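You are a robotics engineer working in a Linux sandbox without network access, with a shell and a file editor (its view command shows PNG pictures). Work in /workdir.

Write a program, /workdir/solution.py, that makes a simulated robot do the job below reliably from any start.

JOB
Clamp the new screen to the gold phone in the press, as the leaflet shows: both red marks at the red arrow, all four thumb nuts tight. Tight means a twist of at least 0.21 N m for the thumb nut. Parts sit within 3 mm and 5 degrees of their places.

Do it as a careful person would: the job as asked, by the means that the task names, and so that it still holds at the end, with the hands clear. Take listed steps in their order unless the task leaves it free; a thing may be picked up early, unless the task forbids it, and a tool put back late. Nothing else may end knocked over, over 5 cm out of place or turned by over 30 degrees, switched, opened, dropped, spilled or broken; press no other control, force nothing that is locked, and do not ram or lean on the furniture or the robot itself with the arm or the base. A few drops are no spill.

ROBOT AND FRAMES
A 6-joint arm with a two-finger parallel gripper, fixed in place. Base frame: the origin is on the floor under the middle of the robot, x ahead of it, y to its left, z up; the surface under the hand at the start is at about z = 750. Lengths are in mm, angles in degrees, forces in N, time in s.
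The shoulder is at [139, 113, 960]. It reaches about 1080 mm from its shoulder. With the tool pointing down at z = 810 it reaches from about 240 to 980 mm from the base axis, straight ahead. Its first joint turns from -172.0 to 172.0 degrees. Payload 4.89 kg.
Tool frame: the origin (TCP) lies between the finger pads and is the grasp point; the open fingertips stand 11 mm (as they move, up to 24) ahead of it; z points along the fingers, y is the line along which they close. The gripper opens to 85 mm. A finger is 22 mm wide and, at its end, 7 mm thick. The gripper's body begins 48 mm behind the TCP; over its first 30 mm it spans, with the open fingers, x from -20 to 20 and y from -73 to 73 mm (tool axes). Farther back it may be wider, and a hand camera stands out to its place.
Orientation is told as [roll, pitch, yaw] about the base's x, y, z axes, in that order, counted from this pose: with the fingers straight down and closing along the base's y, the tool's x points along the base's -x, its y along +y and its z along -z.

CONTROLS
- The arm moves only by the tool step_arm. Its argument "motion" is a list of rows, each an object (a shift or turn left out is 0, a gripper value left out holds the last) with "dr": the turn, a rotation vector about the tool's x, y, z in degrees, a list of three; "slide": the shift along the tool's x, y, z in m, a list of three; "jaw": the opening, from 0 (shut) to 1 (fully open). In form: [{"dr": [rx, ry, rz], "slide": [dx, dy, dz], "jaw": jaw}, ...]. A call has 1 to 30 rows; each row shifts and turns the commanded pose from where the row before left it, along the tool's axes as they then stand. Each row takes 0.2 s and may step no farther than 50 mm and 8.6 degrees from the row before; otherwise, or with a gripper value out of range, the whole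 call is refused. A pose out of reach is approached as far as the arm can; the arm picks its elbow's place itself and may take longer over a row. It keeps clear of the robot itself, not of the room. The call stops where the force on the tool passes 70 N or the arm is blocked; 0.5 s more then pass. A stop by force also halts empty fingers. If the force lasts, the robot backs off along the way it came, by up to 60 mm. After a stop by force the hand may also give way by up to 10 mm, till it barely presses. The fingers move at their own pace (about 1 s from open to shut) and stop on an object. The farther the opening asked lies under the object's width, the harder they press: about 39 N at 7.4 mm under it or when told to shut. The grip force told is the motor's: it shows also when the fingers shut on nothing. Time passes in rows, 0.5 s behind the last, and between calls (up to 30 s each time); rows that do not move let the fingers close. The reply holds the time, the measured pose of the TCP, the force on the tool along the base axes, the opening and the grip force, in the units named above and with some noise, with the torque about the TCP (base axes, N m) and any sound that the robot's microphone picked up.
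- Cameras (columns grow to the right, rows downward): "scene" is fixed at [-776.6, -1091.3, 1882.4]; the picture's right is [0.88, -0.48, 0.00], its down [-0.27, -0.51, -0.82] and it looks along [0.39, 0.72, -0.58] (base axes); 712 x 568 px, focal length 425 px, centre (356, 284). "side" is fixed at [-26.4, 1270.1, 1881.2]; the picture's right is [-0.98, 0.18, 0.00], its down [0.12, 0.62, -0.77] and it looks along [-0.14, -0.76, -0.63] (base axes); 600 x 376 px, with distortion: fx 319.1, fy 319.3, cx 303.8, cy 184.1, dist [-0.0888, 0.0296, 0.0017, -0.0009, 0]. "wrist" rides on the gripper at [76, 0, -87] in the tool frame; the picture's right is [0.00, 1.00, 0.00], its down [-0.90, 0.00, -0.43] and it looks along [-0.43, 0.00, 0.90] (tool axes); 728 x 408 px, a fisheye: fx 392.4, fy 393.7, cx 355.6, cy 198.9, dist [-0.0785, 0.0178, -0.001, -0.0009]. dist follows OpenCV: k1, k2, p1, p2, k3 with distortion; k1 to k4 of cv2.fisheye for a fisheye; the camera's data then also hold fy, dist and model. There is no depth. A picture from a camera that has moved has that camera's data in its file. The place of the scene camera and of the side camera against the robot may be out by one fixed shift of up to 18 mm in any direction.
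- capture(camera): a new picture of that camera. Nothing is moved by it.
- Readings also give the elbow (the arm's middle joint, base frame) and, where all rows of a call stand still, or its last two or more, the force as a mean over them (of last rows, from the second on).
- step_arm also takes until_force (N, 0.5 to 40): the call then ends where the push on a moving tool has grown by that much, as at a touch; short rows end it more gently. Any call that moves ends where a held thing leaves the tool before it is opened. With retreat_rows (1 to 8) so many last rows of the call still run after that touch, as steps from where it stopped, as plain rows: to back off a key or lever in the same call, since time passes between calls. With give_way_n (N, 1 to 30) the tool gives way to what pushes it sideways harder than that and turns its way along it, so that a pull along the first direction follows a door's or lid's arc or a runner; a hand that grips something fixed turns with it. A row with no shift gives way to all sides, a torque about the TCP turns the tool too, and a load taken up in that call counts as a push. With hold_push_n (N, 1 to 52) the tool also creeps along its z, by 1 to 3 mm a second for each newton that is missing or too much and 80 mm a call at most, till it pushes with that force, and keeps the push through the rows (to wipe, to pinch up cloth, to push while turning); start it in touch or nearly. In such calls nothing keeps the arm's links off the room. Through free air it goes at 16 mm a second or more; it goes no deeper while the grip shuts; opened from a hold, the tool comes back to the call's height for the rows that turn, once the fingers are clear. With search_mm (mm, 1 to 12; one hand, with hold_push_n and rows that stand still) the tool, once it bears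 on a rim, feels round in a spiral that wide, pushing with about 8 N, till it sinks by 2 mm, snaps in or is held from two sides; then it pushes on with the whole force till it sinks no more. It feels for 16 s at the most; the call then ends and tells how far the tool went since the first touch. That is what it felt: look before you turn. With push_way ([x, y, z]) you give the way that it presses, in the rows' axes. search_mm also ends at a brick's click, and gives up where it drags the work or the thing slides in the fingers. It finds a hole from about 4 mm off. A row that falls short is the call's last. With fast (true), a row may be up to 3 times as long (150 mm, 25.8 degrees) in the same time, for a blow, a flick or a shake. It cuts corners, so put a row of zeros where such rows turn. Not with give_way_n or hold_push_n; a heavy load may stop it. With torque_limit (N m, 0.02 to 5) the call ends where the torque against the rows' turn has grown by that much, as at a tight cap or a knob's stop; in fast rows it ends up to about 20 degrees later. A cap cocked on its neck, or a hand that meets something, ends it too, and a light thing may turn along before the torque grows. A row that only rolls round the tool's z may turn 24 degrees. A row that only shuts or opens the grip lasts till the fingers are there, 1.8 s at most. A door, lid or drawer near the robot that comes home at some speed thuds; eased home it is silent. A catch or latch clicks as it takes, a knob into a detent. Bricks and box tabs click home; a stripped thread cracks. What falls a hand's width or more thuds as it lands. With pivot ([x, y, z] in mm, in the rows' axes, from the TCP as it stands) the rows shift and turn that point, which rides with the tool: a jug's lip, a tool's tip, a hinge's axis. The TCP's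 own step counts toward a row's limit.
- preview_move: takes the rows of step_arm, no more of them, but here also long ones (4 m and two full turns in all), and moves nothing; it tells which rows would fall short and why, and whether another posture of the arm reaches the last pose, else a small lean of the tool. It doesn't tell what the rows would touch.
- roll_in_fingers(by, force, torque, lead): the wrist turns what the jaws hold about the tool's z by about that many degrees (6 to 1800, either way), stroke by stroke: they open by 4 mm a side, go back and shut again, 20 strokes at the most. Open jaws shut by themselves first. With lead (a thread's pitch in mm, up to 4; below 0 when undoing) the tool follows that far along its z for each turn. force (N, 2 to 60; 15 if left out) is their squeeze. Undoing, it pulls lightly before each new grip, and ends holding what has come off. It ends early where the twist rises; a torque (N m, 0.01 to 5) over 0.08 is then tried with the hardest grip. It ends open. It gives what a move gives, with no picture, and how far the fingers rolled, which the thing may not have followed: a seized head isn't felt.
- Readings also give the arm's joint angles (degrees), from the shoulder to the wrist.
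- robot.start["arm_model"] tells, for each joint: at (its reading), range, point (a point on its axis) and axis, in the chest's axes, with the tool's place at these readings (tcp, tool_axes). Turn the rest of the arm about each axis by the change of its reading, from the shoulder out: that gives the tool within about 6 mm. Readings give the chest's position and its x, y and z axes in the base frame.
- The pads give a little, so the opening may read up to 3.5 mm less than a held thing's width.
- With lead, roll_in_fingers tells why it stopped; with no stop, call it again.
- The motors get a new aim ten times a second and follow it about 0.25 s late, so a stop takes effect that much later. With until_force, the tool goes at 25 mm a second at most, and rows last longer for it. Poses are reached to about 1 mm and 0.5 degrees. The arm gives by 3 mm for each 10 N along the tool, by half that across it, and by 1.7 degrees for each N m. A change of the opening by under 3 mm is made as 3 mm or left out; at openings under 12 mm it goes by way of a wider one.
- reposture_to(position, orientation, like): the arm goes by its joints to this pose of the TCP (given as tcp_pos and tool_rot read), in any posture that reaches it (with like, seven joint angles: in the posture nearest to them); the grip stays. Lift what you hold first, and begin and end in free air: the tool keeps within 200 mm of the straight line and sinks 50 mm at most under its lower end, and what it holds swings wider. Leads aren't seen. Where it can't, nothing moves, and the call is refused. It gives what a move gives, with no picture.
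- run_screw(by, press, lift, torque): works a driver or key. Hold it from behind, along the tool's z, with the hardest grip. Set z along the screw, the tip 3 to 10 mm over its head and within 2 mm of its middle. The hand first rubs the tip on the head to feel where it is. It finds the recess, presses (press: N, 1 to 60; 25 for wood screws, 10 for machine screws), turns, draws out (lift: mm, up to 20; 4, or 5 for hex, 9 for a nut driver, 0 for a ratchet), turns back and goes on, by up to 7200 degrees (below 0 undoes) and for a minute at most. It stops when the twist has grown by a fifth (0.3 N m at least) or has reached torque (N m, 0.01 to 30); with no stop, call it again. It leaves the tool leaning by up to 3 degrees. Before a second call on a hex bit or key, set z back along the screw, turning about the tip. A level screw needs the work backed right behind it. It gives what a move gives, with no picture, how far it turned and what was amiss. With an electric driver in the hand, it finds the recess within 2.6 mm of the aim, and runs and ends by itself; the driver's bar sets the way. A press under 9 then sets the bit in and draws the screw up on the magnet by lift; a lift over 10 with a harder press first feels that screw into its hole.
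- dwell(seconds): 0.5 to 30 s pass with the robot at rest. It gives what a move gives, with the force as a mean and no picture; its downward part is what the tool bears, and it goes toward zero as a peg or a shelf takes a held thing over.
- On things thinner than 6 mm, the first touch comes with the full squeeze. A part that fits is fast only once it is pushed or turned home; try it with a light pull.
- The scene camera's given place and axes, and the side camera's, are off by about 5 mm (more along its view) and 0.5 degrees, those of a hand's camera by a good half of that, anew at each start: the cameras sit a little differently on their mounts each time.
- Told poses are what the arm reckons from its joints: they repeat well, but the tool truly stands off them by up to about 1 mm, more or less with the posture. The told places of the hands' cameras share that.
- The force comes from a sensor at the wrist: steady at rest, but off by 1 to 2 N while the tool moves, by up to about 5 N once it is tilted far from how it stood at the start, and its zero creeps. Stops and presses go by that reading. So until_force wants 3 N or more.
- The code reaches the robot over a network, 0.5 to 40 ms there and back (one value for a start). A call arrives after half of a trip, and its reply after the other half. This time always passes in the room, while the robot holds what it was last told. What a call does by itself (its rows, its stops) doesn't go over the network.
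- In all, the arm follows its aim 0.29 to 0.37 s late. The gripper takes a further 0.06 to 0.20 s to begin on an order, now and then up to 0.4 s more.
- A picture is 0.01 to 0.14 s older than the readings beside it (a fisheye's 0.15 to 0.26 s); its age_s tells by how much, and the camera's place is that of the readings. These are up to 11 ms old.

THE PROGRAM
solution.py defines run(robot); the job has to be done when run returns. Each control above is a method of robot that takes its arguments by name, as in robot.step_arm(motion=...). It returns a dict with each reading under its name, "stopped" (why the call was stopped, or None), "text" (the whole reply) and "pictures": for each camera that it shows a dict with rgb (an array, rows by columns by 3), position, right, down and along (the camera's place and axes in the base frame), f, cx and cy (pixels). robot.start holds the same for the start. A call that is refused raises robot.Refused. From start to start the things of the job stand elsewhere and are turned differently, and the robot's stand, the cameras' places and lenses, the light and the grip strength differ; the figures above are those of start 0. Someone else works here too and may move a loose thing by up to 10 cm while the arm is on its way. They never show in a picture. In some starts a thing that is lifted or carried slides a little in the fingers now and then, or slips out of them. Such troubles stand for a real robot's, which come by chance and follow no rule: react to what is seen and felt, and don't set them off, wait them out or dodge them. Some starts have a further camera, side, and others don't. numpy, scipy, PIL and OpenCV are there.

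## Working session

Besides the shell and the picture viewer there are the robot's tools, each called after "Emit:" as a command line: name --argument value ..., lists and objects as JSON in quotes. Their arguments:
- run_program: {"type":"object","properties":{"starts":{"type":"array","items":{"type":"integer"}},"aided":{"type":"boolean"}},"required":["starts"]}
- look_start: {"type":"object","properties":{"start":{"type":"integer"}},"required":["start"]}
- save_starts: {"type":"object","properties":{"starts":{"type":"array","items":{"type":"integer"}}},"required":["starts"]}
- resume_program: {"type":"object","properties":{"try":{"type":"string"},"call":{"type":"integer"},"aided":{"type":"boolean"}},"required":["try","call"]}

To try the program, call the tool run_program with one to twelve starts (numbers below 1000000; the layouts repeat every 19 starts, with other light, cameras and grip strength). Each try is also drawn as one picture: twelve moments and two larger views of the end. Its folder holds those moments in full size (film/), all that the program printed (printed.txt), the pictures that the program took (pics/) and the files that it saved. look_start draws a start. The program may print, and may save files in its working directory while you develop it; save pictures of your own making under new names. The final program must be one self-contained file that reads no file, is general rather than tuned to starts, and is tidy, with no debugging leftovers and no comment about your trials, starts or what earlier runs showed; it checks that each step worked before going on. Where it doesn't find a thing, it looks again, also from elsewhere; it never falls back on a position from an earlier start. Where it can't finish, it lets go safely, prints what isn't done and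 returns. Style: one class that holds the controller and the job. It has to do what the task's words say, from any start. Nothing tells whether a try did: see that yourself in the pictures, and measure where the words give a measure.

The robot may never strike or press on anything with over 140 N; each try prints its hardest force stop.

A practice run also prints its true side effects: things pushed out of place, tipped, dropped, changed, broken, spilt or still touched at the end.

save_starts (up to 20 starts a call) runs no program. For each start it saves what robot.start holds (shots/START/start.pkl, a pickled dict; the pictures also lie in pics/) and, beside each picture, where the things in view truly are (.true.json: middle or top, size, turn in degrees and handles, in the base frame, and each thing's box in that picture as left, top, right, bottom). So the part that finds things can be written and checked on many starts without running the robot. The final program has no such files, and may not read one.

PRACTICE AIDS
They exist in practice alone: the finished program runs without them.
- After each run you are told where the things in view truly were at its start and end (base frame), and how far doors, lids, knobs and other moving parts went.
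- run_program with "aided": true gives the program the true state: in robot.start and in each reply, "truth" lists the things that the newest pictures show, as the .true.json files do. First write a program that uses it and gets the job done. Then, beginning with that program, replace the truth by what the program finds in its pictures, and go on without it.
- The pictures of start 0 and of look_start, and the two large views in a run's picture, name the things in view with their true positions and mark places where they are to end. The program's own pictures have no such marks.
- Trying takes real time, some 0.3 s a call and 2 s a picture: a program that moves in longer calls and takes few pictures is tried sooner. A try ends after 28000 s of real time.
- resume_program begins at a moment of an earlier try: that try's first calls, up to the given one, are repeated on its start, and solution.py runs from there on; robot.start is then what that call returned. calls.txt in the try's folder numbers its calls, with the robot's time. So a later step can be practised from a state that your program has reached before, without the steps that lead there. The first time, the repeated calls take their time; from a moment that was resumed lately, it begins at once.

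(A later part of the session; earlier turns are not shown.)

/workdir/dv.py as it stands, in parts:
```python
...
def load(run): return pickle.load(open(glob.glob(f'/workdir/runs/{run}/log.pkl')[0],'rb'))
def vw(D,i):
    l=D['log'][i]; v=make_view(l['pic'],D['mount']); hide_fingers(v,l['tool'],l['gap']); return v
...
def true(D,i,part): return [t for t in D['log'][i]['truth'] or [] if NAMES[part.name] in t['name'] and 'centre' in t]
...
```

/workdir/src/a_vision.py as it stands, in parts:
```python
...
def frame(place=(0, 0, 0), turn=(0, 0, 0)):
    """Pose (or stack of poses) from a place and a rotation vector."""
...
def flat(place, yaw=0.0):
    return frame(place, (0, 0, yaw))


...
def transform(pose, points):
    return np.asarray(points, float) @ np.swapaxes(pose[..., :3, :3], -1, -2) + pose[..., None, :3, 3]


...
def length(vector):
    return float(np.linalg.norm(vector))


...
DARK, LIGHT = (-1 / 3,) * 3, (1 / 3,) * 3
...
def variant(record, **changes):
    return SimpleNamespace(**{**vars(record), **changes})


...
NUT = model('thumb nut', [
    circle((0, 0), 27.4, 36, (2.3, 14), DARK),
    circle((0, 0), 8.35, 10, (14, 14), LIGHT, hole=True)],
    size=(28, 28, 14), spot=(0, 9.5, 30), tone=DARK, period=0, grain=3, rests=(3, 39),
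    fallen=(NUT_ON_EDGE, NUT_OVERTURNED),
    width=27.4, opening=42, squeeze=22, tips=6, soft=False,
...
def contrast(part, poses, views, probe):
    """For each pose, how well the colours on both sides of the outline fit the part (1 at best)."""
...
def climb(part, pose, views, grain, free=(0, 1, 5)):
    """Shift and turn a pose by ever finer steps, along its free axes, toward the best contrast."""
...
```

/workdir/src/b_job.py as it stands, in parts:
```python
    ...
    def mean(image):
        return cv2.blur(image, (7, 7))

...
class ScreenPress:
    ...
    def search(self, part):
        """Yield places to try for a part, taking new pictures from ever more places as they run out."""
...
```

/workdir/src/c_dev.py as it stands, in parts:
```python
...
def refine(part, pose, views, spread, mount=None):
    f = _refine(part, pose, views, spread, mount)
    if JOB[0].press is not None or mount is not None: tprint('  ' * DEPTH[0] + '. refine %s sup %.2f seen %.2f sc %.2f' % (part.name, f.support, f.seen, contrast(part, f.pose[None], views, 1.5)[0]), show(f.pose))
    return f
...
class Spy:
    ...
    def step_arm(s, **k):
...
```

Emit:
resume_program --try "050_start62" --call 906 --aided true

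```text
start 62: the program ran to its end; ended at 1248 s after 12 calls; force stops 0; side effects: none; picture: runs/052_start62/film.png
truly, at the start (base frame, mm): press base middle [565.0, -179.0, 781.0], turned 91.0 degrees; gold phone body middle [565.0, -45.0, 770.0], turned -99.0 degrees; new screen middle [578.0, 44.0, 767.0], turned -99.0 degrees; orange foam pad middle [695.0, -20.0, 770.0], turned -9.0 degrees; blue pressure plate middle [647.0, -354.0, 764.0], turned -92.0 degrees; yellow buffer middle [455.0, -310.0, 756.0], turned -169.0 degrees; yellow buffer middle [515.0, -367.0, 756.0], turned 75.0 degrees; yellow buffer middle [706.0, -146.0, 756.0], turned 92.0 degrees; yellow buffer middle [443.0, -477.0, 756.0], turned -79.0 degrees; thumb nut middle [378.0, -341.0, 757.0], turned -117.0 degrees; thumb nut middle [587.0, -447.0, 764.0], turned 108.0 degrees; thumb nut middle [630.0, -504.0, 763.0], turned -90.0 degrees; thumb nut middle [659.0, -456.0, 763.0], turned 12.0 degrees; ribbed plywood board middle [618.0, -8.0, 758.0], turned -99.0 degrees; pink cloth middle [495.0, 208.0, 772.0], its own corners [[453.0, 308.0, 751.0], [455.0, 222.0, 751.0], [557.0, 108.0, 751.0], [561.0, 237.0, 751.0]], 24% lying open; press leaflet middle [871.0, -340.0, 883.0], turned -95.0 degrees
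truly, at the end (base frame, mm): press base middle [566.0, -179.0, 781.0], turned 90.0 degrees; blue pressure plate middle [566.0, -179.0, 797.0], turned -90.0 degrees; yellow buffer middle [638.0, -137.0, 795.0], turned 89.0 degrees; yellow buffer middle [494.0, -221.0, 795.0], turned 62.0 degrees; yellow buffer middle [638.0, -219.0, 795.0], turned 163.0 degrees; thumb nut middle [638.0, -219.0, 809.0], turned -146.0 degrees; thumb nut middle [494.0, -220.0, 809.0], turned 180.0 degrees; thumb nut middle [493.0, -138.0, 809.0], turned 44.0 degrees; thumb nut middle [637.0, -137.0, 809.0], turned -20.0 degrees; ribbed plywood board middle [618.0, -8.0, 758.0], turned -99.0 degrees; press leaflet middle [871.0, -340.0, 883.0], turned -95.0 degrees; plywood peg board middle [601.0, -477.0, 755.0], turned -90.0 degrees; pink cloth middle [495.0, 208.0, 772.0], its own corners [[453.0, 308.0, 751.0], [455.0, 222.0, 751.0], [557.0, 108.0, 751.0], [561.0, 237.0, 751.0]], 24% lying open
1239.9 [637.6, -136.6, 831.7] [0.1, 0.1, 48.7] [-1.0, -0.7, 0.2] [0.08, -0.15, 0.05] 26.0 18.5 None
    {'name': 'yellow buffer', 'centre': [638.0, -137.0, 795.0], 'size': [18.0, 18.0, 12.0], 'yaw': 89.0, 'tilt': 0, 'foot_top_z': [789.0, 801.0]}
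    {'name': 'thumb nut', 'centre': [637.0, -137.0, 809.0], 'size': [28.0, 28.0, 15.0], 'yaw': -19.0, 'tilt': 0, 'foot_top_z': [802.0, 817.0]}
1241.1 [637.6, -136.6, 831.7] [0.1, 0.1, 48.7] [-1.1, -1.2, 0.2] [0.16, -0.16, 0.03] 40.4 0.0 None
1242.0 [637.5, -136.7, 862.0] [0.1, 0.1, 48.7] [-0.9, -1.0, -0.2] [0.14, -0.12, 0.01] 40.4 0.0 None
    {'name': 'yellow buffer', 'centre': [638.0, -137.0, 795.0], 'size': [18.0, 18.0, 12.0], 'yaw': 89.0, 'tilt': 0, 'foot_top_z': [789.0, 801.0]}
    {'name': 'thumb nut', 'centre': [637.0, -137.0, 809.0], 'size': [28.0, 28.0, 15.0], 'yaw': -20.0, 'tilt': 0, 'foot_top_z': [802.0, 817.0]}
1243.4 [637.6, -136.6, 862.0] [0.1, -0.2, 128.8] [-0.5, -1.0, -0.2] [0.14, -0.07, 0.01] 40.4 0.1 None
    {'name': 'yellow buffer', 'centre': [638.0, -137.0, 795.0], 'size': [18.0, 18.0, 12.0], 'yaw': 89.0, 'tilt': 0, 'foot_top_z': [789.0, 801.0]}
    {'name': 'thumb nut', 'centre': [637.0, -137.0, 809.0], 'size': [28.0, 28.0, 15.0], 'yaw': -20.0, 'tilt': 0, 'foot_top_z': [802.0, 817.0]}
1245.5 [638.8, -135.7, 862.1] [0.1, -0.2, 149.1] [-0.6, -1.2, -0.3] [0.16, -0.09, 0.02] 40.4 0.2 None
    {'name': 'yellow buffer', 'centre': [638.0, -137.0, 795.0], 'size': [18.0, 18.0, 12.0], 'yaw': 89.0, 'tilt': 0, 'foot_top_z': [789.0, 801.0]}
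    {'name': 'thumb nut', 'centre': [637.0, -137.0, 809.0], 'size': [28.0, 28.0, 15.0], 'yaw': -20.0, 'tilt': 0, 'foot_top_z': [802.0, 817.0]}
1247.4 [638.9, -134.6, 862.1] [0.1, -0.2, 149.0] [-0.8, -1.4, 0.2] [0.18, -0.11, 0.01] 40.4 0.1 None
    {'name': 'yellow buffer', 'centre': [638.0, -137.0, 795.0], 'size': [18.0, 18.0, 12.0], 'yaw': 89.0, 'tilt': 0, 'foot_top_z': [789.0, 801.0]}
    {'name': 'thumb nut', 'centre': [637.0, -137.0, 809.0], 'size': [28.0, 28.0, 15.0], 'yaw': -20.0, 'tilt': 0, 'foot_top_z': [802.0, 817.0]}
```

```bash
cd /workdir && ls runs/052_start62/pics | tail; python - <<'E'
import cv2,glob,numpy as np
fs=sorted(glob.glob('/workdir/runs/052_start62/pics/*wrist.png'))[-4:]
ims=[cv2.resize(cv2.imread(f)[120:330,250:460],None,fx=3,fy=3,interpolation=cv2.INTER_CUBIC) for f in fs]
cv2.imwrite('v/a.png',np.vstack([np.hstack(ims[:2]),np.hstack(ims[2:4])]))
E
```

```text
969_wrist.json
969_wrist.png
972_wrist.json
972_wrist.png
975_wrist.json
975_wrist.png
978_wrist.json
978_wrist.png
```

View /workdir/v/a.png

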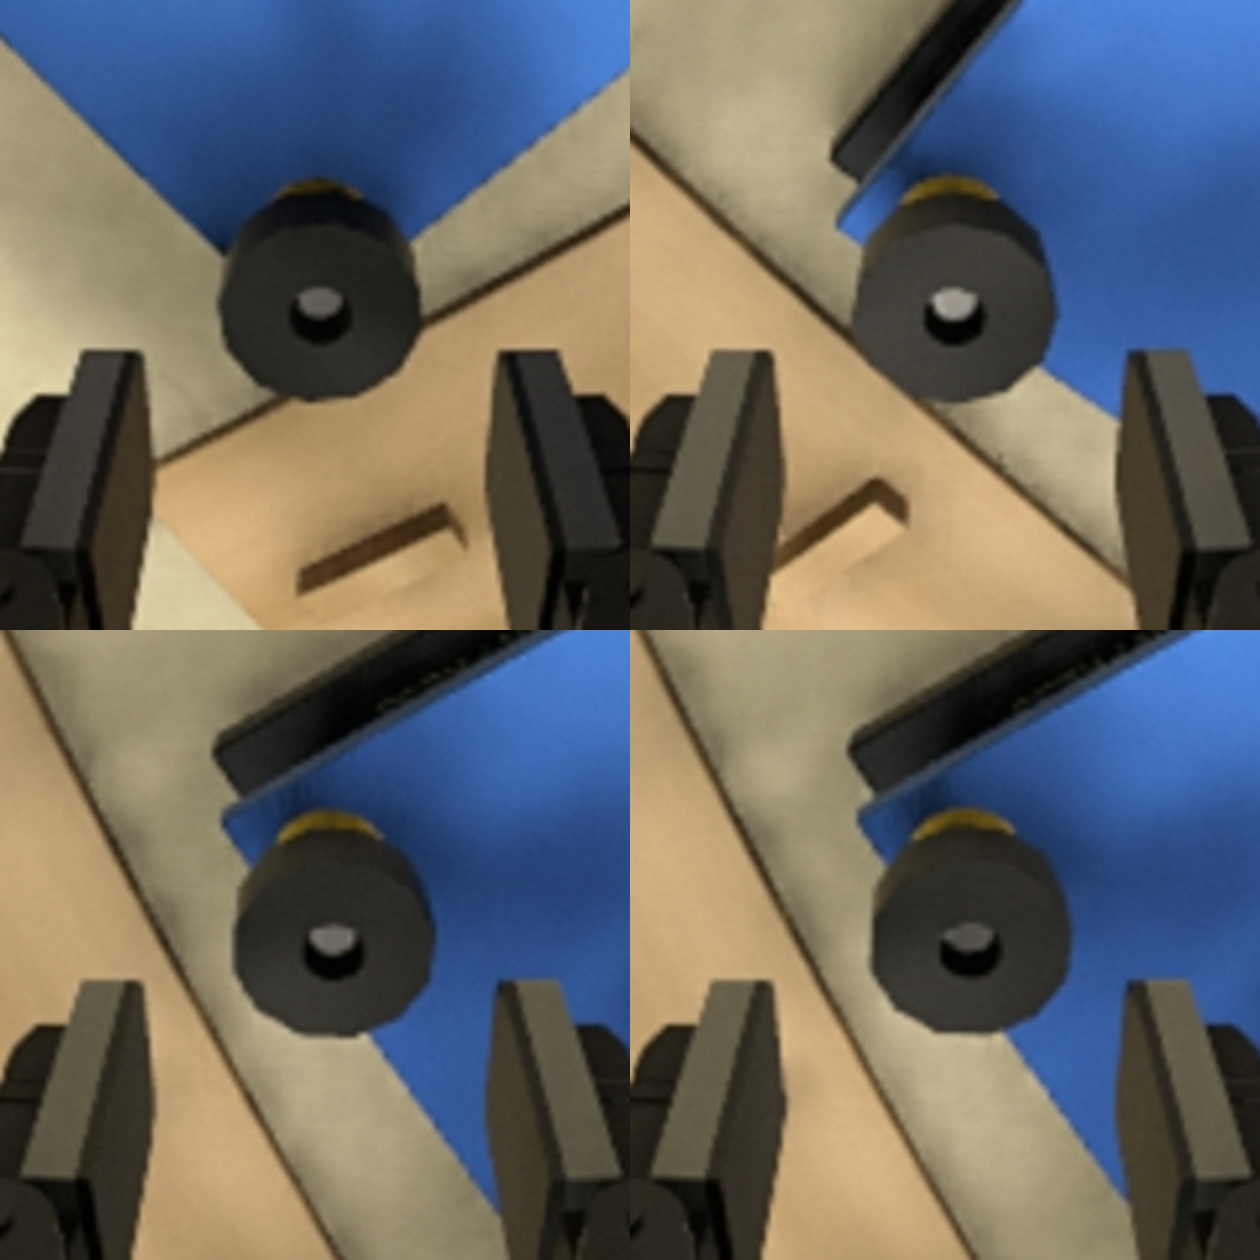

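```bash
cd /workdir && cat > solution.py <<'E'
import numpy as np
def run(robot):
    def pr(r):
        s=''
        for t in r.get('truth') or []:
            if 'centre' in t and abs(t['centre'][0]-637)<10 and abs(t['centre'][1]+137)<10: s+=' %s %s %s y%s t%s'%(t['name'][:3],t['centre'][:2],t['foot_top_z'],t['yaw'],t['tilt'])
        print(r['time_s'], r['tcp_pos'][2], r['tool_rot'][2], r['wrist_force'], r['ft_torque'][2], r['finger_gap'], r['stopped'] and r['stopped'][:70], s)
        return r['stopped']
    pr(robot.start)
    pr(robot.dwell(seconds=8))
    for i in range(16):
        if pr(robot.step_arm(motion=[{'dr': [0, 0, 2.5]}])): break
E
```

```text
(no output)
```

Emit:
resume_program --try "050_start62" --call 906 --aided true

```text
start 62: the program ran to its end; ended at 1245 s after 2 calls; force stops 1, the hardest at 77 N; side effects: sp buffer1 on the floor; picture: runs/053_start62/film.png
truly, at the start (base frame, mm): press base middle [565.0, -179.0, 781.0], turned 91.0 degrees; gold phone body middle [565.0, -45.0, 770.0], turned -99.0 degrees; new screen middle [578.0, 44.0, 767.0], turned -99.0 degrees; orange foam pad middle [695.0, -20.0, 770.0], turned -9.0 degrees; blue pressure plate middle [647.0, -354.0, 764.0], turned -92.0 degrees; yellow buffer middle [455.0, -310.0, 756.0], turned -169.0 degrees; yellow buffer middle [515.0, -367.0, 756.0], turned 75.0 degrees; yellow buffer middle [706.0, -146.0, 756.0], turned 92.0 degrees; yellow buffer middle [443.0, -477.0, 756.0], turned -79.0 degrees; thumb nut middle [378.0, -341.0, 757.0], turned -117.0 degrees; thumb nut middle [587.0, -447.0, 764.0], turned 108.0 degrees; thumb nut middle [630.0, -504.0, 763.0], turned -90.0 degrees; thumb nut middle [659.0, -456.0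, 763.0], turned 12.0 degrees; ribbed plywood board middle [618.0, -8.0, 758.0], turned -99.0 degrees; pink cloth middle [495.0, 208.0, 772.0], its own corners [[453.0, 308.0, 751.0], [455.0, 222.0, 751.0], [557.0, 108.0, 751.0], [561.0, 237.0, 751.0]], 24% lying open; press leaflet middle [871.0, -340.0, 883.0], turned -95.0 degrees
truly, at the end (base frame, mm): press base middle [432.0, -234.0, 838.0], turned 41.0 degrees; orange foam pad middle [432.0, -236.0, 838.0], turned 42.0 degrees; blue pressure plate middle [420.0, -222.0, 836.0], turned -138.0 degrees; yellow buffer middle [456.0, -200.0, 765.0], turned 41.0 degrees; thumb nut middle [379.0, -236.0, 908.0], turned -132.0 degrees; thumb nut middle [386.0, -245.0, 764.0], turned -101.0 degrees; thumb nut middle [448.0, -190.0, 764.0], turned 47.0 degrees; thumb nut middle [441.0, -182.0, 908.0], turned -139.0 degrees; ribbed plywood board middle [618.0, -8.0, 758.0], turned -99.0 degrees; press leaflet middle [871.0, -340.0, 883.0], turned -95.0 degrees; plywood peg board middle [601.0, -477.0, 755.0], turned -90.0 degrees; pink cloth middle [495.0, 208.0, 772.0], its own corners [[453.0, 308.0, 751.0], [455.0, 222.0, 751.0], [557.0, 108.0, 751.0], [561.0, 237.0, 751.0]], 24% lying open
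1239.9 831.7 48.7 [-1.0, -0.7, 0.2] 0.05 26.0 None  yel [638.0, -137.0] [789.0, 801.0] y89.0 t0 thu [637.0, -137.0] [802.0, 817.0] y-19.0 t0
1244.3 834.2 47.8 [-1.4, -1.5, -0.5] 0.03 48.4 the force on the tool passed its limit at 77 N (the readings are from  
1245.1 833.5 45.8 [-1.0, -0.5, 0.0] 0.02 21.6 stopped in row 1: the held thing left the tool; the commanded pose is
```

```bash
cd /workdir && cat > solution.py <<'E'
import numpy as np
def run(robot):
    def pr(r,tag=''):
        s=''
        for t in r.get('truth') or []:
            if 'centre' in t and abs(t['centre'][0]-637)<10 and abs(t['centre'][1]+137)<10: s+=' %s %s %s y%s t%s'%(t['name'][:3],t['centre'][:2],t['foot_top_z'],t['yaw'],t['tilt'])
        print(tag,r['time_s'], r['tcp_pos'][2], r['tool_rot'][2], r['wrist_force'], r['ft_torque'][2], r['finger_gap'], r['grasp_force'], r['stopped'] and r['stopped'][:70], s)
        return r['stopped']
    pr(robot.start)
    pr(robot.step_arm(motion=[{'jaw': 38/85}]),'open')
    if pr(robot.dwell(seconds=20),'wait'): return
    pr(robot.step_arm(motion=[{'jaw': 22/85}]),'grip')
    for i in range(12):
        if pr(robot.dwell(seconds=1.5)): break
E
```

```text
(no output)
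```

Emit:
resume_program --try "050_start62" --call 906 --aided true

```text
start 62: the program ran to its end; ended at 1288 s after 15 calls; force stops 1, the hardest at 96 N; side effects: sp buffer1 on the floor; picture: runs/054_start62/film.png
truly, at the start (base frame, mm): press base middle [565.0, -179.0, 781.0], turned 91.0 degrees; gold phone body middle [565.0, -45.0, 770.0], turned -99.0 degrees; new screen middle [578.0, 44.0, 767.0], turned -99.0 degrees; orange foam pad middle [695.0, -20.0, 770.0], turned -9.0 degrees; blue pressure plate middle [647.0, -354.0, 764.0], turned -92.0 degrees; yellow buffer middle [455.0, -310.0, 756.0], turned -169.0 degrees; yellow buffer middle [515.0, -367.0, 756.0], turned 75.0 degrees; yellow buffer middle [706.0, -146.0, 756.0], turned 92.0 degrees; yellow buffer middle [443.0, -477.0, 756.0], turned -79.0 degrees; thumb nut middle [378.0, -341.0, 757.0], turned -117.0 degrees; thumb nut middle [587.0, -447.0, 764.0], turned 108.0 degrees; thumb nut middle [630.0, -504.0, 763.0], turned -90.0 degrees; thumb nut middle [659.0, -456.0, 763.0], turned 12.0 degrees; ribbed plywood board middle [618.0, -8.0, 758.0], turned -99.0 degrees; pink cloth middle [495.0, 208.0, 772.0], its own corners [[453.0, 308.0, 751.0], [455.0, 222.0, 751.0], [557.0, 108.0, 751.0], [561.0, 237.0, 751.0]], 24% lying open; press leaflet middle [871.0, -340.0, 883.0], turned -95.0 degrees
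truly, at the end (base frame, mm): press base middle [545.0, -204.0, 781.0], turned 74.0 degrees; blue pressure plate middle [544.0, -205.0, 797.0], turned -106.0 degrees; yellow buffer middle [487.0, -145.0, 795.0], turned 72.0 degrees; yellow buffer middle [603.0, -264.0, 795.0], turned 152.0 degrees; thumb nut middle [603.0, -264.0, 809.0], turned -162.0 degrees; thumb nut middle [465.0, -224.0, 809.0], turned 164.0 degrees; thumb nut middle [488.0, -145.0, 809.0], turned 28.0 degrees; thumb nut middle [626.0, -185.0, 809.0], turned 20.0 degrees; ribbed plywood board middle [618.0, -8.0, 758.0], turned -99.0 degrees; press leaflet middle [871.0, -340.0, 883.0], turned -95.0 degrees; pink cloth middle [495.0, 208.0, 772.0], its own corners [[453.0, 308.0, 751.0], [455.0, 222.0, 751.0], [557.0, 108.0, 751.0], [561.0, 237.0, 751.0]], 24% lying open; plywood peg board middle [601.0, -477.0, 755.0], turned -90.0 degrees
 1239.9 831.7 48.7 [-1.0, -0.7, 0.2] 0.05 26.0 18.5 None  yel [638.0, -137.0] [789.0, 801.0] y89.0 t0 thu [637.0, -137.0] [802.0, 817.0] y-19.0 t0
open 1241.1 831.7 48.7 [-1.1, -1.2, 0.2] 0.03 38.4 0.0 None  yel [638.0, -137.0] [789.0, 801.0] y89.0 t0 thu [637.0, -137.0] [802.0, 817.0] y-20.0 t0
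wait 1261.6 831.7 48.7 [-1.2, -1.2, 0.1] 0.03 38.4 0.0 None  yel [638.0, -137.0] [789.0, 801.0] y89.0 t0 thu [637.0, -137.0] [802.0, 817.0] y-20.0 t0
grip 1263.7 841.8 49.4 [-1.3, -1.6, 0.2] -0.01 72.4 1.4 stopped in row 1: the force on the tool passed its limit at 96 N (the  
 1265.7 841.0 49.5 [-1.0, -1.1, -0.2] 0.02 22.0 0.2 None 
 1267.7 841.0 49.5 [-0.9, -1.2, -0.3] 0.03 22.0 0.1 None 
 1269.7 841.0 49.5 [-0.7, -1.3, -0.3] 0.03 22.0 0.0 None 
 1271.7 841.0 49.5 [-0.8, -1.0, -0.4] 0.03 22.0 0.1 None 
 1273.7 840.9 49.5 [-0.6, -1.4, 0.0] 0.04 22.0 0.0 None 
 1275.7 840.9 49.5 [-0.6, -1.2, -0.5] 0.03 22.0 0.0 None 
 1277.8 841.0 49.5 [-0.7, -1.0, -0.6] 0.02 22.0 0.0 None 
 1279.8 841.0 49.5 [-0.7, -0.9, -0.4] 0.03 22.0 0.0 None 
 1281.8 841.0 49.5 [-0.7, -1.0, -0.3] 0.04 22.0 0.0 None 
 1283.8 840.9 49.5 [-1.0, -1.1, -0.3] 0.03 22.0 0.0 None 
 1285.8 840.9 49.5 [-0.5, -0.9, -0.2] 0.03 22.0 0.0 None 
 1287.8 841.0 49.5 [-0.8, -1.1, -0.1] 0.03 22.0 0.0 None
```

```bash
cd /workdir && cat > solution.py <<'E'
import numpy as np
def run(robot):
    def pr(r,tag=''):
        s=''
        for t in r.get('truth') or []:
            if 'centre' in t and abs(t['centre'][0]-637)<10 and abs(t['centre'][1]+137)<10: s+=' %s %s %s y%s t%s'%(t['name'][:3],t['centre'][:2],t['foot_top_z'],t['yaw'],t['tilt'])
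        print(tag,r['time_s'], r['tcp_pos'][2], r['tool_rot'][2], r['wrist_force'], r['ft_torque'][2], r['finger_gap'], r['grasp_force'], r['stopped'] and r['stopped'][:70], s)
        return r['stopped']
    for a in (15, 15, 15, 15, 15, 15):
        robot.step_arm(motion=[{'jaw': 38/85}])
        robot.step_arm(motion=[{'dr': [0,0,a]}])
        if pr(robot.step_arm(motion=[{'jaw': 22/85}]),'grip'): return
        if pr(robot.dwell(seconds=15)): return
E
```

```text
(no output)
```

Emit:
resume_program --try "050_start62" --call 906 --aided true

```text
start 62: the program ran to its end; ended at 1247 s after 4 calls; force stops 1, the hardest at 245 N; side effects: sp buffer1 on the floor; picture: runs/055_start62/film.png
truly, at the start (base frame, mm): press base middle [565.0, -179.0, 781.0], turned 91.0 degrees; gold phone body middle [565.0, -45.0, 770.0], turned -99.0 degrees; new screen middle [578.0, 44.0, 767.0], turned -99.0 degrees; orange foam pad middle [695.0, -20.0, 770.0], turned -9.0 degrees; blue pressure plate middle [647.0, -354.0, 764.0], turned -92.0 degrees; yellow buffer middle [455.0, -310.0, 756.0], turned -169.0 degrees; yellow buffer middle [515.0, -367.0, 756.0], turned 75.0 degrees; yellow buffer middle [706.0, -146.0, 756.0], turned 92.0 degrees; yellow buffer middle [443.0, -477.0, 756.0], turned -79.0 degrees; thumb nut middle [378.0, -341.0, 757.0], turned -117.0 degrees; thumb nut middle [587.0, -447.0, 764.0], turned 108.0 degrees; thumb nut middle [630.0, -504.0, 763.0], turned -90.0 degrees; thumb nut middle [659.0, -456.0, 763.0], turned 12.0 degrees; ribbed plywood board middle [618.0, -8.0, 758.0], turned -99.0 degrees; pink cloth middle [495.0, 208.0, 772.0], its own corners [[453.0, 308.0, 751.0], [455.0, 222.0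, 751.0], [557.0, 108.0, 751.0], [561.0, 237.0, 751.0]], 24% lying open; press leaflet middle [871.0, -340.0, 883.0], turned -95.0 degrees
truly, at the end (base frame, mm): press base middle [341.0, -249.0, 781.0], turned -115.0 degrees; blue pressure plate middle [341.0, -249.0, 797.0], turned 65.0 degrees; thumb nut middle [293.0, -182.0, 809.0], turned -64.0 degrees; thumb nut middle [423.0, -243.0, 809.0], turned -24.0 degrees; thumb nut middle [388.0, -317.0, 809.0], turned -146.0 degrees; thumb nut middle [258.0, -256.0, 810.0], turned 155.0 degrees; ribbed plywood board middle [618.0, -8.0, 758.0], turned -99.0 degrees; pink cloth middle [495.0, 208.0, 772.0], its own corners [[453.0, 308.0, 751.0], [455.0, 222.0, 751.0], [557.0, 108.0, 751.0], [561.0, 237.0, 751.0]], 24% lying open; press leaflet middle [871.0, -340.0, 883.0], turned -95.0 degrees
grip 1244.0 831.7 33.6 [-0.7, -1.0, 0.3] 0.03 27.6 22.9 None  yel [638.0, -137.0] [789.0, 801.0] y89.0 t0 thu [637.0, -137.0] [802.0, 817.0] y-20.0 t0
 1247.0 989.2 37.9 [4.2, 7.2, 16.2] 0.0 76.8 1.1 the force on the tool passed its limit at 245 N (the readings are from
```

```bash
cd /workdir && cat > solution.py <<'E'
import numpy as np
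def run(robot):
    def pr(r,tag=''):
        s=''
        for t in r.get('truth') or []:
            if 'centre' in t and abs(t['centre'][0]-637)<10 and abs(t['centre'][1]+137)<10: s+=' %s %s %s y%s t%s'%(t['name'][:3],t['centre'][:2],t['foot_top_z'],t['yaw'],t['tilt'])
        print(tag,r['time_s'], r['tcp_pos'], r['tool_rot'][2], r['wrist_force'], r['ft_torque'][2], r['finger_gap'], r['grasp_force'], r['stopped'] and r['stopped'][:70], s)
        return r['stopped']
    def go(d):
        a=np.radians(48.7); x=-np.array([np.cos(a),np.sin(a),0]); y=np.array([-np.sin(a),np.cos(a),0]); z=np.array([0,0,-1.])
        d=np.array(d,float); n=int(np.linalg.norm(d)/30)+1
        robot.step_arm(motion=[{'slide':[d@x/1000/n,d@y/1000/n,d@z/1000/n]}]*n)
    robot.step_arm(motion=[{'jaw': 38/85}])
    go((0,0,40)); go((0.6,-82,0)); go((0,0,-40))
    if pr(robot.step_arm(motion=[{'jaw': 22/85}]),'grip other'): return
    if pr(robot.dwell(seconds=20)): return
    robot.step_arm(motion=[{'jaw': 38/85}])
    go((0,0,40)); go((-0.6,82,0)); go((0,0,-35))
    if pr(robot.step_arm(motion=[{'jaw': 22/85}]),'grip high'): return
    if pr(robot.dwell(seconds=20)): return
    robot.step_arm(motion=[{'jaw': 38/85}])
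    go((0,0,-5))
    if pr(robot.step_arm(motion=[{'jaw': 22/85}]),'grip low'): return
    if pr(robot.dwell(seconds=20)): return
E
```

```text
(no output)
```

Emit:
resume_program --try "050_start62" --call 906 --aided true

```text
start 62: the program ran to its end; ended at 1318 s after 16 calls; force stops 0; side effects: sp nut4 is still touched; picture: runs/056_start62/film.png
truly, at the start (base frame, mm): press base middle [565.0, -179.0, 781.0], turned 91.0 degrees; gold phone body middle [565.0, -45.0, 770.0], turned -99.0 degrees; new screen middle [578.0, 44.0, 767.0], turned -99.0 degrees; orange foam pad middle [695.0, -20.0, 770.0], turned -9.0 degrees; blue pressure plate middle [647.0, -354.0, 764.0], turned -92.0 degrees; yellow buffer middle [455.0, -310.0, 756.0], turned -169.0 degrees; yellow buffer middle [515.0, -367.0, 756.0], turned 75.0 degrees; yellow buffer middle [706.0, -146.0, 756.0], turned 92.0 degrees; yellow buffer middle [443.0, -477.0, 756.0], turned -79.0 degrees; thumb nut middle [378.0, -341.0, 757.0], turned -117.0 degrees; thumb nut middle [587.0, -447.0, 764.0], turned 108.0 degrees; thumb nut middle [630.0, -504.0, 763.0], turned -90.0 degrees; thumb nut middle [659.0, -456.0, 763.0], turned 12.0 degrees; ribbed plywood board middle [618.0, -8.0, 758.0], turned -99.0 degrees; pink cloth middle [495.0, 208.0, 772.0], its own corners [[453.0, 308.0, 751.0], [455.0, 222.0, 751.0], [557.0, 108.0, 751.0], [561.0, 237.0, 751.0]], 24% lying open; press leaflet middle [871.0, -340.0, 883.0], turned -95.0 degrees
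truly, at the end (base frame, mm): press base middle [566.0, -179.0, 781.0], turned 90.0 degrees; blue pressure plate middle [566.0, -179.0, 797.0], turned -90.0 degrees; yellow buffer middle [643.0, -158.0, 795.0], turned 160.0 degrees; yellow buffer middle [494.0, -138.0, 795.0], turned 93.0 degrees; yellow buffer middle [494.0, -221.0, 795.0], turned 63.0 degrees; thumb nut middle [638.0, -219.0, 809.0], turned -149.0 degrees; thumb nut middle [494.0, -220.0, 809.0], turned 180.0 degrees; thumb nut middle [493.0, -138.0, 809.0], turned 44.0 degrees; thumb nut middle [637.0, -137.0, 809.0], turned 3.0 degrees; ribbed plywood board middle [618.0, -8.0, 758.0], turned -99.0 degrees; press leaflet middle [871.0, -340.0, 883.0], turned -95.0 degrees; plywood peg board middle [601.0, -477.0, 755.0], turned -90.0 degrees; pink cloth middle [495.0, 208.0, 772.0], its own corners [[453.0, 308.0, 751.0], [455.0, 222.0, 751.0], [557.0, 108.0, 751.0], [561.0, 237.0, 751.0]], 24% lying open
grip other 1246.1 [638.3, -218.7, 831.7] 48.7 [-0.8, -1.2, 0.1] 0.03 27.2 18.1 None  yel [638.0, -137.0] [789.0, 801.0] y89.0 t0 thu [637.0, -137.0] [802.0, 817.0] y-20.0 t0
 1266.6 [638.4, -218.9, 831.5] 48.8 [0.2, -2.5, -0.2] 0.06 26.8 16.8 None  thu [637.0, -137.0] [802.0, 817.0] y3.0 t0
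grip high 1273.0 [637.8, -136.8, 836.9] 48.8 [-0.9, -1.3, 0.3] 0.04 28.0 23.2 None  thu [637.0, -137.0] [802.0, 817.0] y3.0 t0
 1293.5 [637.8, -136.8, 836.9] 48.8 [-0.6, -1.0, 0.4] 0.04 28.0 22.9 None  thu [637.0, -137.0] [802.0, 817.0] y3.0 t0
grip low 1297.3 [637.9, -136.9, 831.8] 48.8 [-0.9, -1.0, 0.3] 0.04 28.0 23.3 None  thu [637.0, -137.0] [802.0, 817.0] y3.0 t0
 1317.8 [637.9, -136.9, 831.8] 48.8 [-0.9, -1.2, 0.4] 0.04 28.0 23.2 None  thu [637.0, -137.0] [802.0, 817.0] y3.0 t0
```

```bash
cd /workdir && cat > t29.py <<'E'
import re,glob,sys,numpy as np
for f in sorted(sum([glob.glob(f'runs/{r}_start*/trace.txt') for r in sys.argv[1:]],[])):
    prev=None; out=[]; n=0
    for i,l in enumerate(open(f)):
        m=re.search(r'nudge T<(\S+) (\S+) (\S+) y(\S+) t(\S+)> F \[(.*?)\] T (\S+) gap (\S+)',l)
        if m:
            p=np.array([float(m[k]) for k in (1,2,3)]); n+=1
            if prev is not None and np.abs(p-prev).max()>0.45: out.append('%d:%s T%s'%(i+1,(p-prev).round(1).tolist(),m[7]))
            prev=p
        elif 'WATCH' not in l: prev=None
    print(f[5:16],n,len(out),' '.join(out[:4]))
E
python t29.py 046 050
```

```text
046_start48 192 0 
046_start49 222 1 823:[-0.2, -0.5, 0.2] T0.04
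046_start50 207 0 
046_start51 204 1 701:[0.9, -0.5, 0.0] T-0.02
046_start52 0 0 
046_start53 218 2 787:[-0.3, -0.5, 0.0] T0.24 851:[-0.7, -0.6, 0.1] T0.02
046_start54 236 2 773:[-0.8, 0.2, 0.2] T0.02 910:[-0.7, 0.0, 0.0] T0.23
046_start55 166 0 
046_start56 271 7 583:[-0.1, 0.5, 0.2] T0.0 771:[0.5, 0.1, 0.0] T0.27 789:[-0.5, -0.3, 0.0] T0.14 815:[0.5, 0.2, 0.0] T0.17
046_start57 226 0 
046_start58 170 1 670:[-0.1, 0.7, -0.1] T0.33
046_start59 101 0 
050_start60 200 2 699:[0.6, -0.6, -0.1] T0.01 858:[0.5, 0.4, -0.1] T0.02
050_start61 193 1 835:[0.5, 0.5, -0.2] T0.14
050_start62 183 3 630:[-0.3, 0.1, -0.5] T0.05 631:[0.5, -0.2, -0.4] T0.04 648:[105.1, 87.3, 74.5] T0.02
050_start63 0 0 
050_start64 171 1 727:[0.0, 0.5, -0.6] T0.05
050_start65 199 0 
050_start66 200 2 822:[-0.5, 0.5, 0.1] T0.04 862:[0.4, -0.5, 0.0] T0.18
050_start67 217 0 
050_start68 197 0 
050_start69 90 0 
050_start70 259 1 881:[-0.7, -0.3, 0.1] T0.25
050_start71 189 0 
```

```bash
cd /workdir && grep -n -B7 "ring_on.*-> None" runs/050_start63/trace.txt | cut -c1-210 | head -40; grep -n -B7 "ring_on.*-> None" runs/050_start69/trace.txt | cut -c1-210; for r in runs/046_* runs/050_*; do grep -B1 "ring_on (thumb" $r/trace.txt | grep refine | awk -v r=$r '{s[NR]=$6; c[NR]=$10; if(NR==1||$6<ms)ms=$6; if(NR==1||$10<mc)mc=$10; ts+=$6; tc+=$10} END{printf "%s n=%d sup min %.2f mean %.2f  sc min %.2f mean %.2f\n",r,NR,ms,ts/NR,mc,tc/NR}'; done
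```

```text
320-        push False T<618.4 -313.6 837.5 y-160.6 t0.4> gap 27.7 TRUE[[616.0, -314.0] z[810.0, 827.0] y-80 t3]
321-      set_down (P<618.0 -313.1 808.3 y-160.8 t0.0>) -> True T<618.4 -313.6 837.5 y-160.6 t0.4> F[0.8, 0.2, 0.1]TRUE[[616.0, -314.0] z[810.0, 827.0] y-80 t3]
322-    thread (0) -> True 
323-          . refine pressure plate sup 0.67 seen 0.81 sc 0.71 P<539.9 -341.3 782.4 y-10.0 t0.1>
324-        track (pressure plate P<540.1 -341.3 782.7 y-9.9 t0.0> (view83)) -> P<539.9 -341.3 782.4 y-10.0 t0.1> TRUE[[540.0, -342.0] z[783.0, 811.0] y-10 t0] #83
325-      follow_press  -> True P<539.5 -340.6 749.6 y-9.8 t0.0>TRUE[[540.0, -342.0] z[750.0, 811.0] y-10 t0]
326-      . refine thumb nut sup 0.19 seen 1.00 sc 0.12 P<616.1 -313.7 820.5 y0.0 t0.0>
327:    ring_on (thumb nut 0) -> None 
--
354-        push False T<617.6 -312.7 836.6 y-160.7 t0.1> gap 28.0 TRUE[[617.0, -313.0] z[809.0, 824.0] y-112 t0]
355-      set_down (P<618.1 -313.3 808.3 y-160.6 t0.0>) -> True T<617.6 -312.7 836.6 y-160.7 t0.1> F[0.9, -0.3, -0.8]TRUE[[617.0, -313.0] z[809.0, 824.0] y-112 t0]
356-    thread (0) -> True 
357-          . refine pressure plate sup 0.61 seen 0.82 sc 0.67 P<540.0 -340.9 782.3 y-9.8 t0.1>
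358-        track (pressure plate P<540.1 -341.3 782.7 y-9.9 t0.0> (view90)) -> P<540.0 -340.9 782.3 y-9.8 t0.1> TRUE[[540.0, -342.0] z[783.0, 811.0] y-10 t0] #90
359-      follow_press  -> True P<539.5 -340.6 749.6 y-9.8 t0.0>TRUE[[540.0, -341.0] z[750.0, 811.0] y-9 t0]
360-      . refine thumb nut sup 0.33 seen 1.00 sc 0.48 P<617.5 -313.0 819.9 y0.0 t0.0>
361:    ring_on (thumb nut 0) -> None 
643-    nudge T<730.7 -159.4 829.5 y-19.6 t0.2> F [0.1, 0.6, 0.6] T 0.03 gap 26.0 19.0  TRUE[[731.0, -160.0] z[801.0, 816.0] y47 t0] 
644-    nudge T<730.7 -159.4 829.5 y-24.5 t0.2> F [0.6, 1.3, 0.7] T 0.03 gap 26.0 19.3  TRUE[[731.0, -160.0] z[801.0, 816.0] y42 t0] 
645-  ease (0 0.12 90 22) -> (0.04 0) 
646-          . refine pressure plate sup 0.66 seen 0.82 sc 0.65 P<658.0 -197.2 782.3 y-1.4 t0.2>
647-        track (pressure plate P<658.7 -199.1 782.3 y0.1 t0.0> (view126)) -> P<658.0 -197.2 782.3 y-1.4 t0.2> TRUE[[658.0, -198.0] z[783.0, 811.0] y-1 t0] #126
648-      follow_press  -> True P<657.6 -199.1 749.2 y-0.2 t0.0>TRUE[[658.0, -198.0] z[750.0, 811.0] y-2 t0]
649-      . refine thumb nut sup 0.19 seen 1.00 sc 0.40 P<580.7 -238.5 813.4 y0.0 t0.0>
650:    ring_on (thumb nut 1) -> None 
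runs/046_start48 n=28 sup min 0.69 mean 0.79  sc min 0.56 mean 0.64
runs/046_start49 n=28 sup min 0.71 mean 0.78  sc min 0.54 mean 0.64
runs/046_start50 n=26 sup min 0.76 mean 0.82  sc min 0.62 mean 0.68
runs/046_start51 n=28 sup min 0.68 mean 0.78  sc min 0.60 mean 0.66
runs/046_start52 n=7 sup min 0.12 mean 0.66  sc min 0.08 mean 0.57
runs/046_start53 n=28 sup min 0.69 mean 0.78  sc min 0.52 mean 0.63
runs/046_start54 n=26 sup min 0.65 mean 0.80  sc min 0.57 mean 0.69
runs/046_start55 n=25 sup min 0.74 mean 0.79  sc min 0.57 mean 0.64
runs/046_start56 n=26 sup min 0.72 mean 0.80  sc min 0.57 mean 0.66
runs/046_start57 n=28 sup min 0.62 mean 0.80  sc min 0.60 mean 0.66
runs/046_start58 n=21 sup min 0.67 mean 0.77  sc min 0.58 mean 0.64
runs/046_start59 n=21 sup min 0.74 mean 0.81  sc min 0.64 mean 0.73
runs/050_start60 n=28 sup min 0.68 mean 0.75  sc min 0.54 mean 0.63
runs/050_start61 n=25 sup min 0.71 mean 0.81  sc min 0.56 mean 0.65
runs/050_start62 n=28 sup min 0.72 mean 0.82  sc min 0.58 mean 0.65
runs/050_start63 n=2 sup min 0.19 mean 0.26  sc min 0.12 mean 0.30
runs/050_start64 n=29 sup min 0.11 mean 0.77  sc min 0.15 mean 0.62
runs/050_start65 n=28 sup min 0.68 mean 0.79  sc min 0.47 mean 0.65
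runs/050_start66 n=28 sup min 0.11 mean 0.81  sc min 0.03 mean 0.65
runs/050_start67 n=28 sup min 0.71 mean 0.78  sc min 0.49 mean 0.63
runs/050_start68 n=28 sup min 0.69 mean 0.77  sc min 0.55 mean 0.65
runs/050_start69 n=14 sup min 0.19 mean 0.76  sc min 0.40 mean 0.63
runs/050_start70 n=32 sup min 0.72 mean 0.78  sc min 0.55 mean 0.63
runs/050_start71 n=29 sup min 0.26 mean 0.73  sc min 0.20 mean 0.60
```

```bash
cd /workdir && python m.py 2 0.9 050_start63:82,83,89,90 050_start69:125,126 && sed -n 300,322p runs/050_start63/trace.txt | cut -c1-230; cat m.py | head -20
```

```text
          . refine thumb nut sup 0.96 seen 1.00 sc 0.91 P<546.8 -629.6 752.6 y0.5 t0.6>
        locate  -> P<546.8 -629.6 752.6 y0.5 t0.6> TRUE[[545.0, -630.0] z[756.0, 771.0] y0 t0] #77
          . refine thumb nut sup 0.96 seen 1.00 sc 0.90 P<545.4 -629.5 755.1 y0.5 t1.5>
        locate  -> P<545.4 -629.5 755.1 y0.5 t1.5> TRUE[[545.0, -630.0] z[756.0, 771.0] y0 t0] #78
      approach_ring  -> (P<545.4 -629.5 755.1 y0.0 t0.0> view77 T<545.4 -629.5 784.6 y-60.0 t0.0>) 
        feel (T<545.4 -629.5 784.6 y-60.0 t0.0>) -> True T<545.5 -629.9 784.3 y-60.0 t0.1> F[0.2, -0.1, -1.2]
          . refine thumb nut sup 0.85 seen 0.72 sc 0.64 P<545.9 -629.4 828.9 y-60.0 t0.1>
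        check_grip  -> True gap 26.9 f19 grip [ 0.45  0.   29.14] [0.  0.1 0. ] at P<545.5 -629.5 828.8 y-60.0 t0.1> TRUE[[545.0, -629.0] z[830.0, 845.0] y1 t0] #79
      take  -> True 
    > thread (0) t=469
          . refine thumb nut sup 0.53 seen 0.74 sc 0.44 P<565.7 -331.8 834.9 y-161.2 t0.2>
        check_grip  -> True gap 26.9 f19 grip [-0.63  0.01 29.24] [ 0.   -0.11  0.  ] at P<565.7 -331.8 834.9 y-161.2 t0.2> TRUE[[567.0, -332.0] z[836.0, 851.0] y-100 t0] #80
            . refine pressure plate sup 0.85 seen 0.62 sc 0.53 P<539.7 -341.3 782.3 y-10.0 t0.1>
          track (pressure plate P<540.1 -341.3 782.7 y-9.9 t0.0> (view80)) -> P<539.7 -341.3 782.3 y-10.0 t0.1> TRUE[[540.0, -342.0] z[783.0, 811.0] y-10 t0] #80
        follow_press  -> True P<539.5 -340.6 749.6 y-9.8 t0.0>TRUE[[540.0, -342.0] z[750.0, 811.0] y-10 t0]
        . refine stud sup 1.00 seen 1.00 sc 0.98 P<618.0 -313.1 810.6 y0.0 t0.0>
      find_stud (0) -> None 
      > set_down (P<618.0 -313.1 808.3 y-160.8 t0.0>) t=473
          . refine thumb nut sup 0.61 seen 0.72 sc 0.41 P<618.9 -312.9 818.6 y-161.1 t0.9>
        check_grip  -> True gap 26.9 f19 grip [-0.63  0.01 29.24] [ 0.   -0.11  0.  ] at P<618.6 -312.8 818.5 y-161.1 t0.2> TRUE[[620.0, -312.0] z[819.0, 835.0] y-100 t0] #81
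        push False T<618.4 -313.6 837.5 y-160.6 t0.4> gap 27.7 TRUE[[616.0, -314.0] z[810.0, 827.0] y-80 t3]
      set_down (P<618.0 -313.1 808.3 y-160.8 t0.0>) -> True T<618.4 -313.6 837.5 y-160.6 t0.4> F[0.8, 0.2, 0.1]TRUE[[616.0, -314.0] z[810.0, 827.0] y-80 t3]
    thread (0) -> True 
import sys
from dv import *
sc=float(sys.argv[2]); ims=[]
for a in sys.argv[3:]:
    r,ids=a.split(':'); D=load(r)
    for i in ids.split(','):
        im=cv2.resize(raw(D,int(i)),None,fx=sc,fy=sc,interpolation=cv2.INTER_AREA); cv2.putText(im,r[-7:]+' '+i,(5,18),0,.6,(255,0,255),2); ims.append(im)
mont(ims,int(sys.argv[1]))
```

View /workdir/v/a.png

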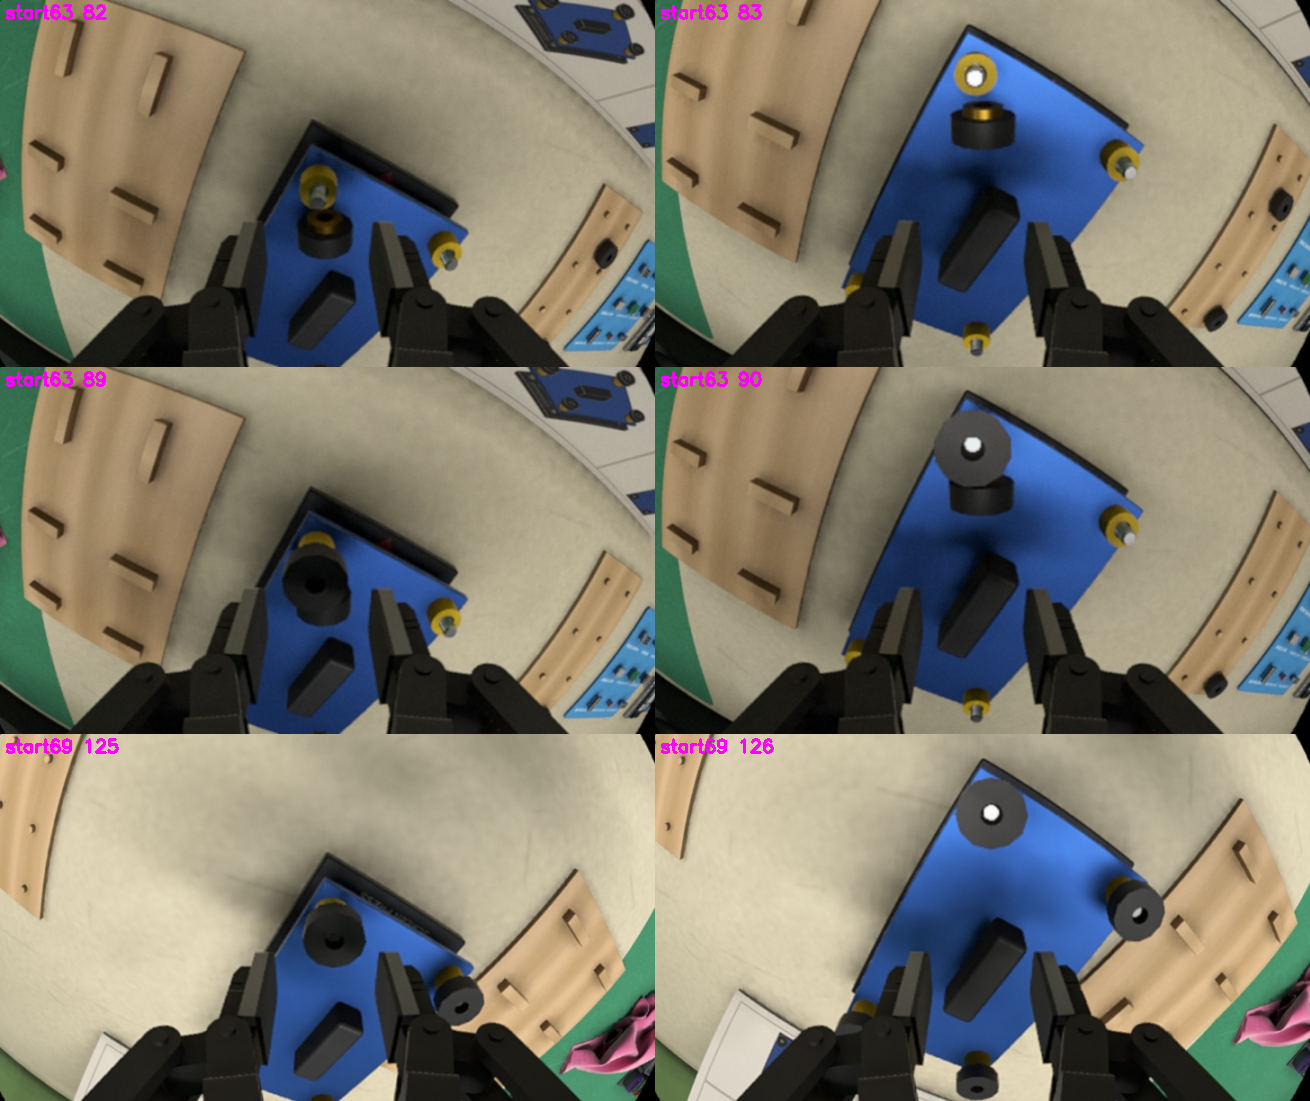

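```bash
cd /workdir && cat > t30.py <<'E'
# ring_on for nuts with several tones
import re,sys
from dv import *
cases=[]
for f in sorted(sum([glob.glob(f'runs/{r}_start*/trace.txt') for r in sys.argv[1:]],[])):
    run=f.split('/')[1]; D=load(run); n=None; k=0
    for l in open(f):
        m=re.search(r'track \(pressure plate .*view(\d+)\)\)',l)
        if m: n=int(m[1])
        m=re.search(r'follow_press  -> \w+ P<(\S+) (\S+) (\S+) y(\S+)',l)
        if m: press=flat([float(m[i]) for i in (1,2,3)],float(m[4]))
        m=re.search(r'ring_on \(thumb nut (\d)\) -> (\S+)',l)
        if m:
            k+=1
            if k%3 and m[2]!='None': continue
            top=transform(press,D['studs'])[int(m[1])]
            T=[t for t in true(D,n,NUT) if length(np.subtract(t['centre'][:2],top[:2]))<8]
            cases.append((run,n,np.r_[top[:2],D['level']+NUT.seat],T[0] if T else None,[vw(D,n-1),vw(D,n)]))
print(len(cases))
def ring(place,views,tone,wide):
    o=NUT.outline[:-10].copy(); o[:,6:]=tone; wall=variant(NUT,outline=o)
    g=(-3,0,3) if wide else (0,)
    poses=frame(place+np.array(list(product(g,g,range(-14,24,2)))))
    pose,score=climb(wall,poses[contrast(wall,poses,views,2).argmax()],views,2,(0,1,2))
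    fit=refine(wall,pose,views,(2,2,2,0,0,0))
    return fit,score
for tone,wide in ((DARK,0),(DARK,1),((0,-.3,-.7),1),((0,0,-1),1),((.2,-.2,-1),1)):
    P=[];N=[];E=[];bad=[]
    for run,n,place,T,views in cases:
        fit,score=ring(place,views,tone,wide)
        if T is None: N.append('%.2f/%.2f'%(fit.support,score))
        else:
            P.append((fit.support,score)); E.append(np.r_[fit.pose[:2,3]-T['centre'][:2],fit.pose[2,3]-T['foot_top_z'][0]])
            if min(P[-1])<0.6: bad.append('%s#%d %.2f/%.2f'%(run[-2:],n,*P[-1]))
    P=np.array(P);E=np.array(E)
    print(np.round(tone,2),wide,'pos min',P.min(0),'mean',P.mean(0),'err mean',E.mean(0),'sd',E.std(0),'max',abs(E-E.mean(0)).max(0),'\n  neg',N,'\n  low',len(bad),bad[:8])
E
time python t30.py 046 050
```

```text
193
[-0.33 -0.33 -0.33] 0 pos min [0.21 0.42] mean [0.78 0.68] err mean [0.13 0.08 1.15] sd [0.66 0.49 1.32] max [ 3.46  1.54 10.34] 
  neg ['0.11/0.09', '0.10/0.21', '0.15/0.15', '0.08/0.06', '0.76/0.73', '0.78/0.58', '0.25/0.24'] 
  low 16 ['48#114 0.78/0.59', '48#138 0.69/0.57', '49#109 0.72/0.59', '49#148 0.76/0.59', '53#100 0.81/0.57', '53#151 0.78/0.60', '56#101 0.76/0.59', '62#126 0.73/0.57']
[-0.33 -0.33 -0.33] 1 pos min [0.32 0.54] mean [0.79 0.68] err mean [0.14 0.1  0.96] sd [0.63 0.5  1.13] max [2.19 1.52 9.56] 
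  neg ['0.12/0.10', '0.31/0.39', '0.28/0.25', '0.08/0.08', '0.76/0.73', '0.78/0.58', '0.25/0.24'] 
  low 14 ['48#103 0.78/0.59', '48#114 0.78/0.59', '48#138 0.69/0.57', '49#109 0.72/0.59', '49#148 0.76/0.59', '53#100 0.81/0.57', '53#151 0.78/0.60', '63#90 0.32/0.54']
[ 0.  -0.3 -0.7] 1 pos min [0.21 0.59] mean [0.82 0.81] err mean [0.12 0.1  0.75] sd [0.65 0.51 0.95] max [2.28 1.61 5.89] 
  neg ['0.10/0.25', '0.35/0.58', '0.21/0.40', '0.08/0.25', '0.81/0.80', '0.76/0.72', '0.18/0.30'] 
  low 1 ['63#90 0.21/0.59']
[ 0  0 -1] 1 pos min [0.36 0.61] mean [0.8  0.83] err mean [0.13 0.1  0.61] sd [0.64 0.5  1.21] max [ 2.28  1.49 11.96] 
  neg ['0.12/0.29', '0.31/0.61', '0.22/0.34', '0.11/0.28', '0.75/0.78', '0.75/0.76', '0.19/0.31'] 
  low 1 ['63#90 0.36/0.61']
[ 0.2 -0.2 -1. ] 1 pos min [0.35 0.62] mean [0.8  0.84] err mean [0.12 0.1  0.56] sd [0.65 0.5  1.22] max [ 2.28  1.48 11.86] 
  neg ['0.15/0.30', '0.31/0.62', '0.22/0.34', '0.07/0.29', '0.75/0.79', '0.76/0.77', '0.18/0.30'] 
  low 1 ['63#90 0.35/0.62']
real	1m26.870s
user	1m20.916s
sys	0m4.786s
```

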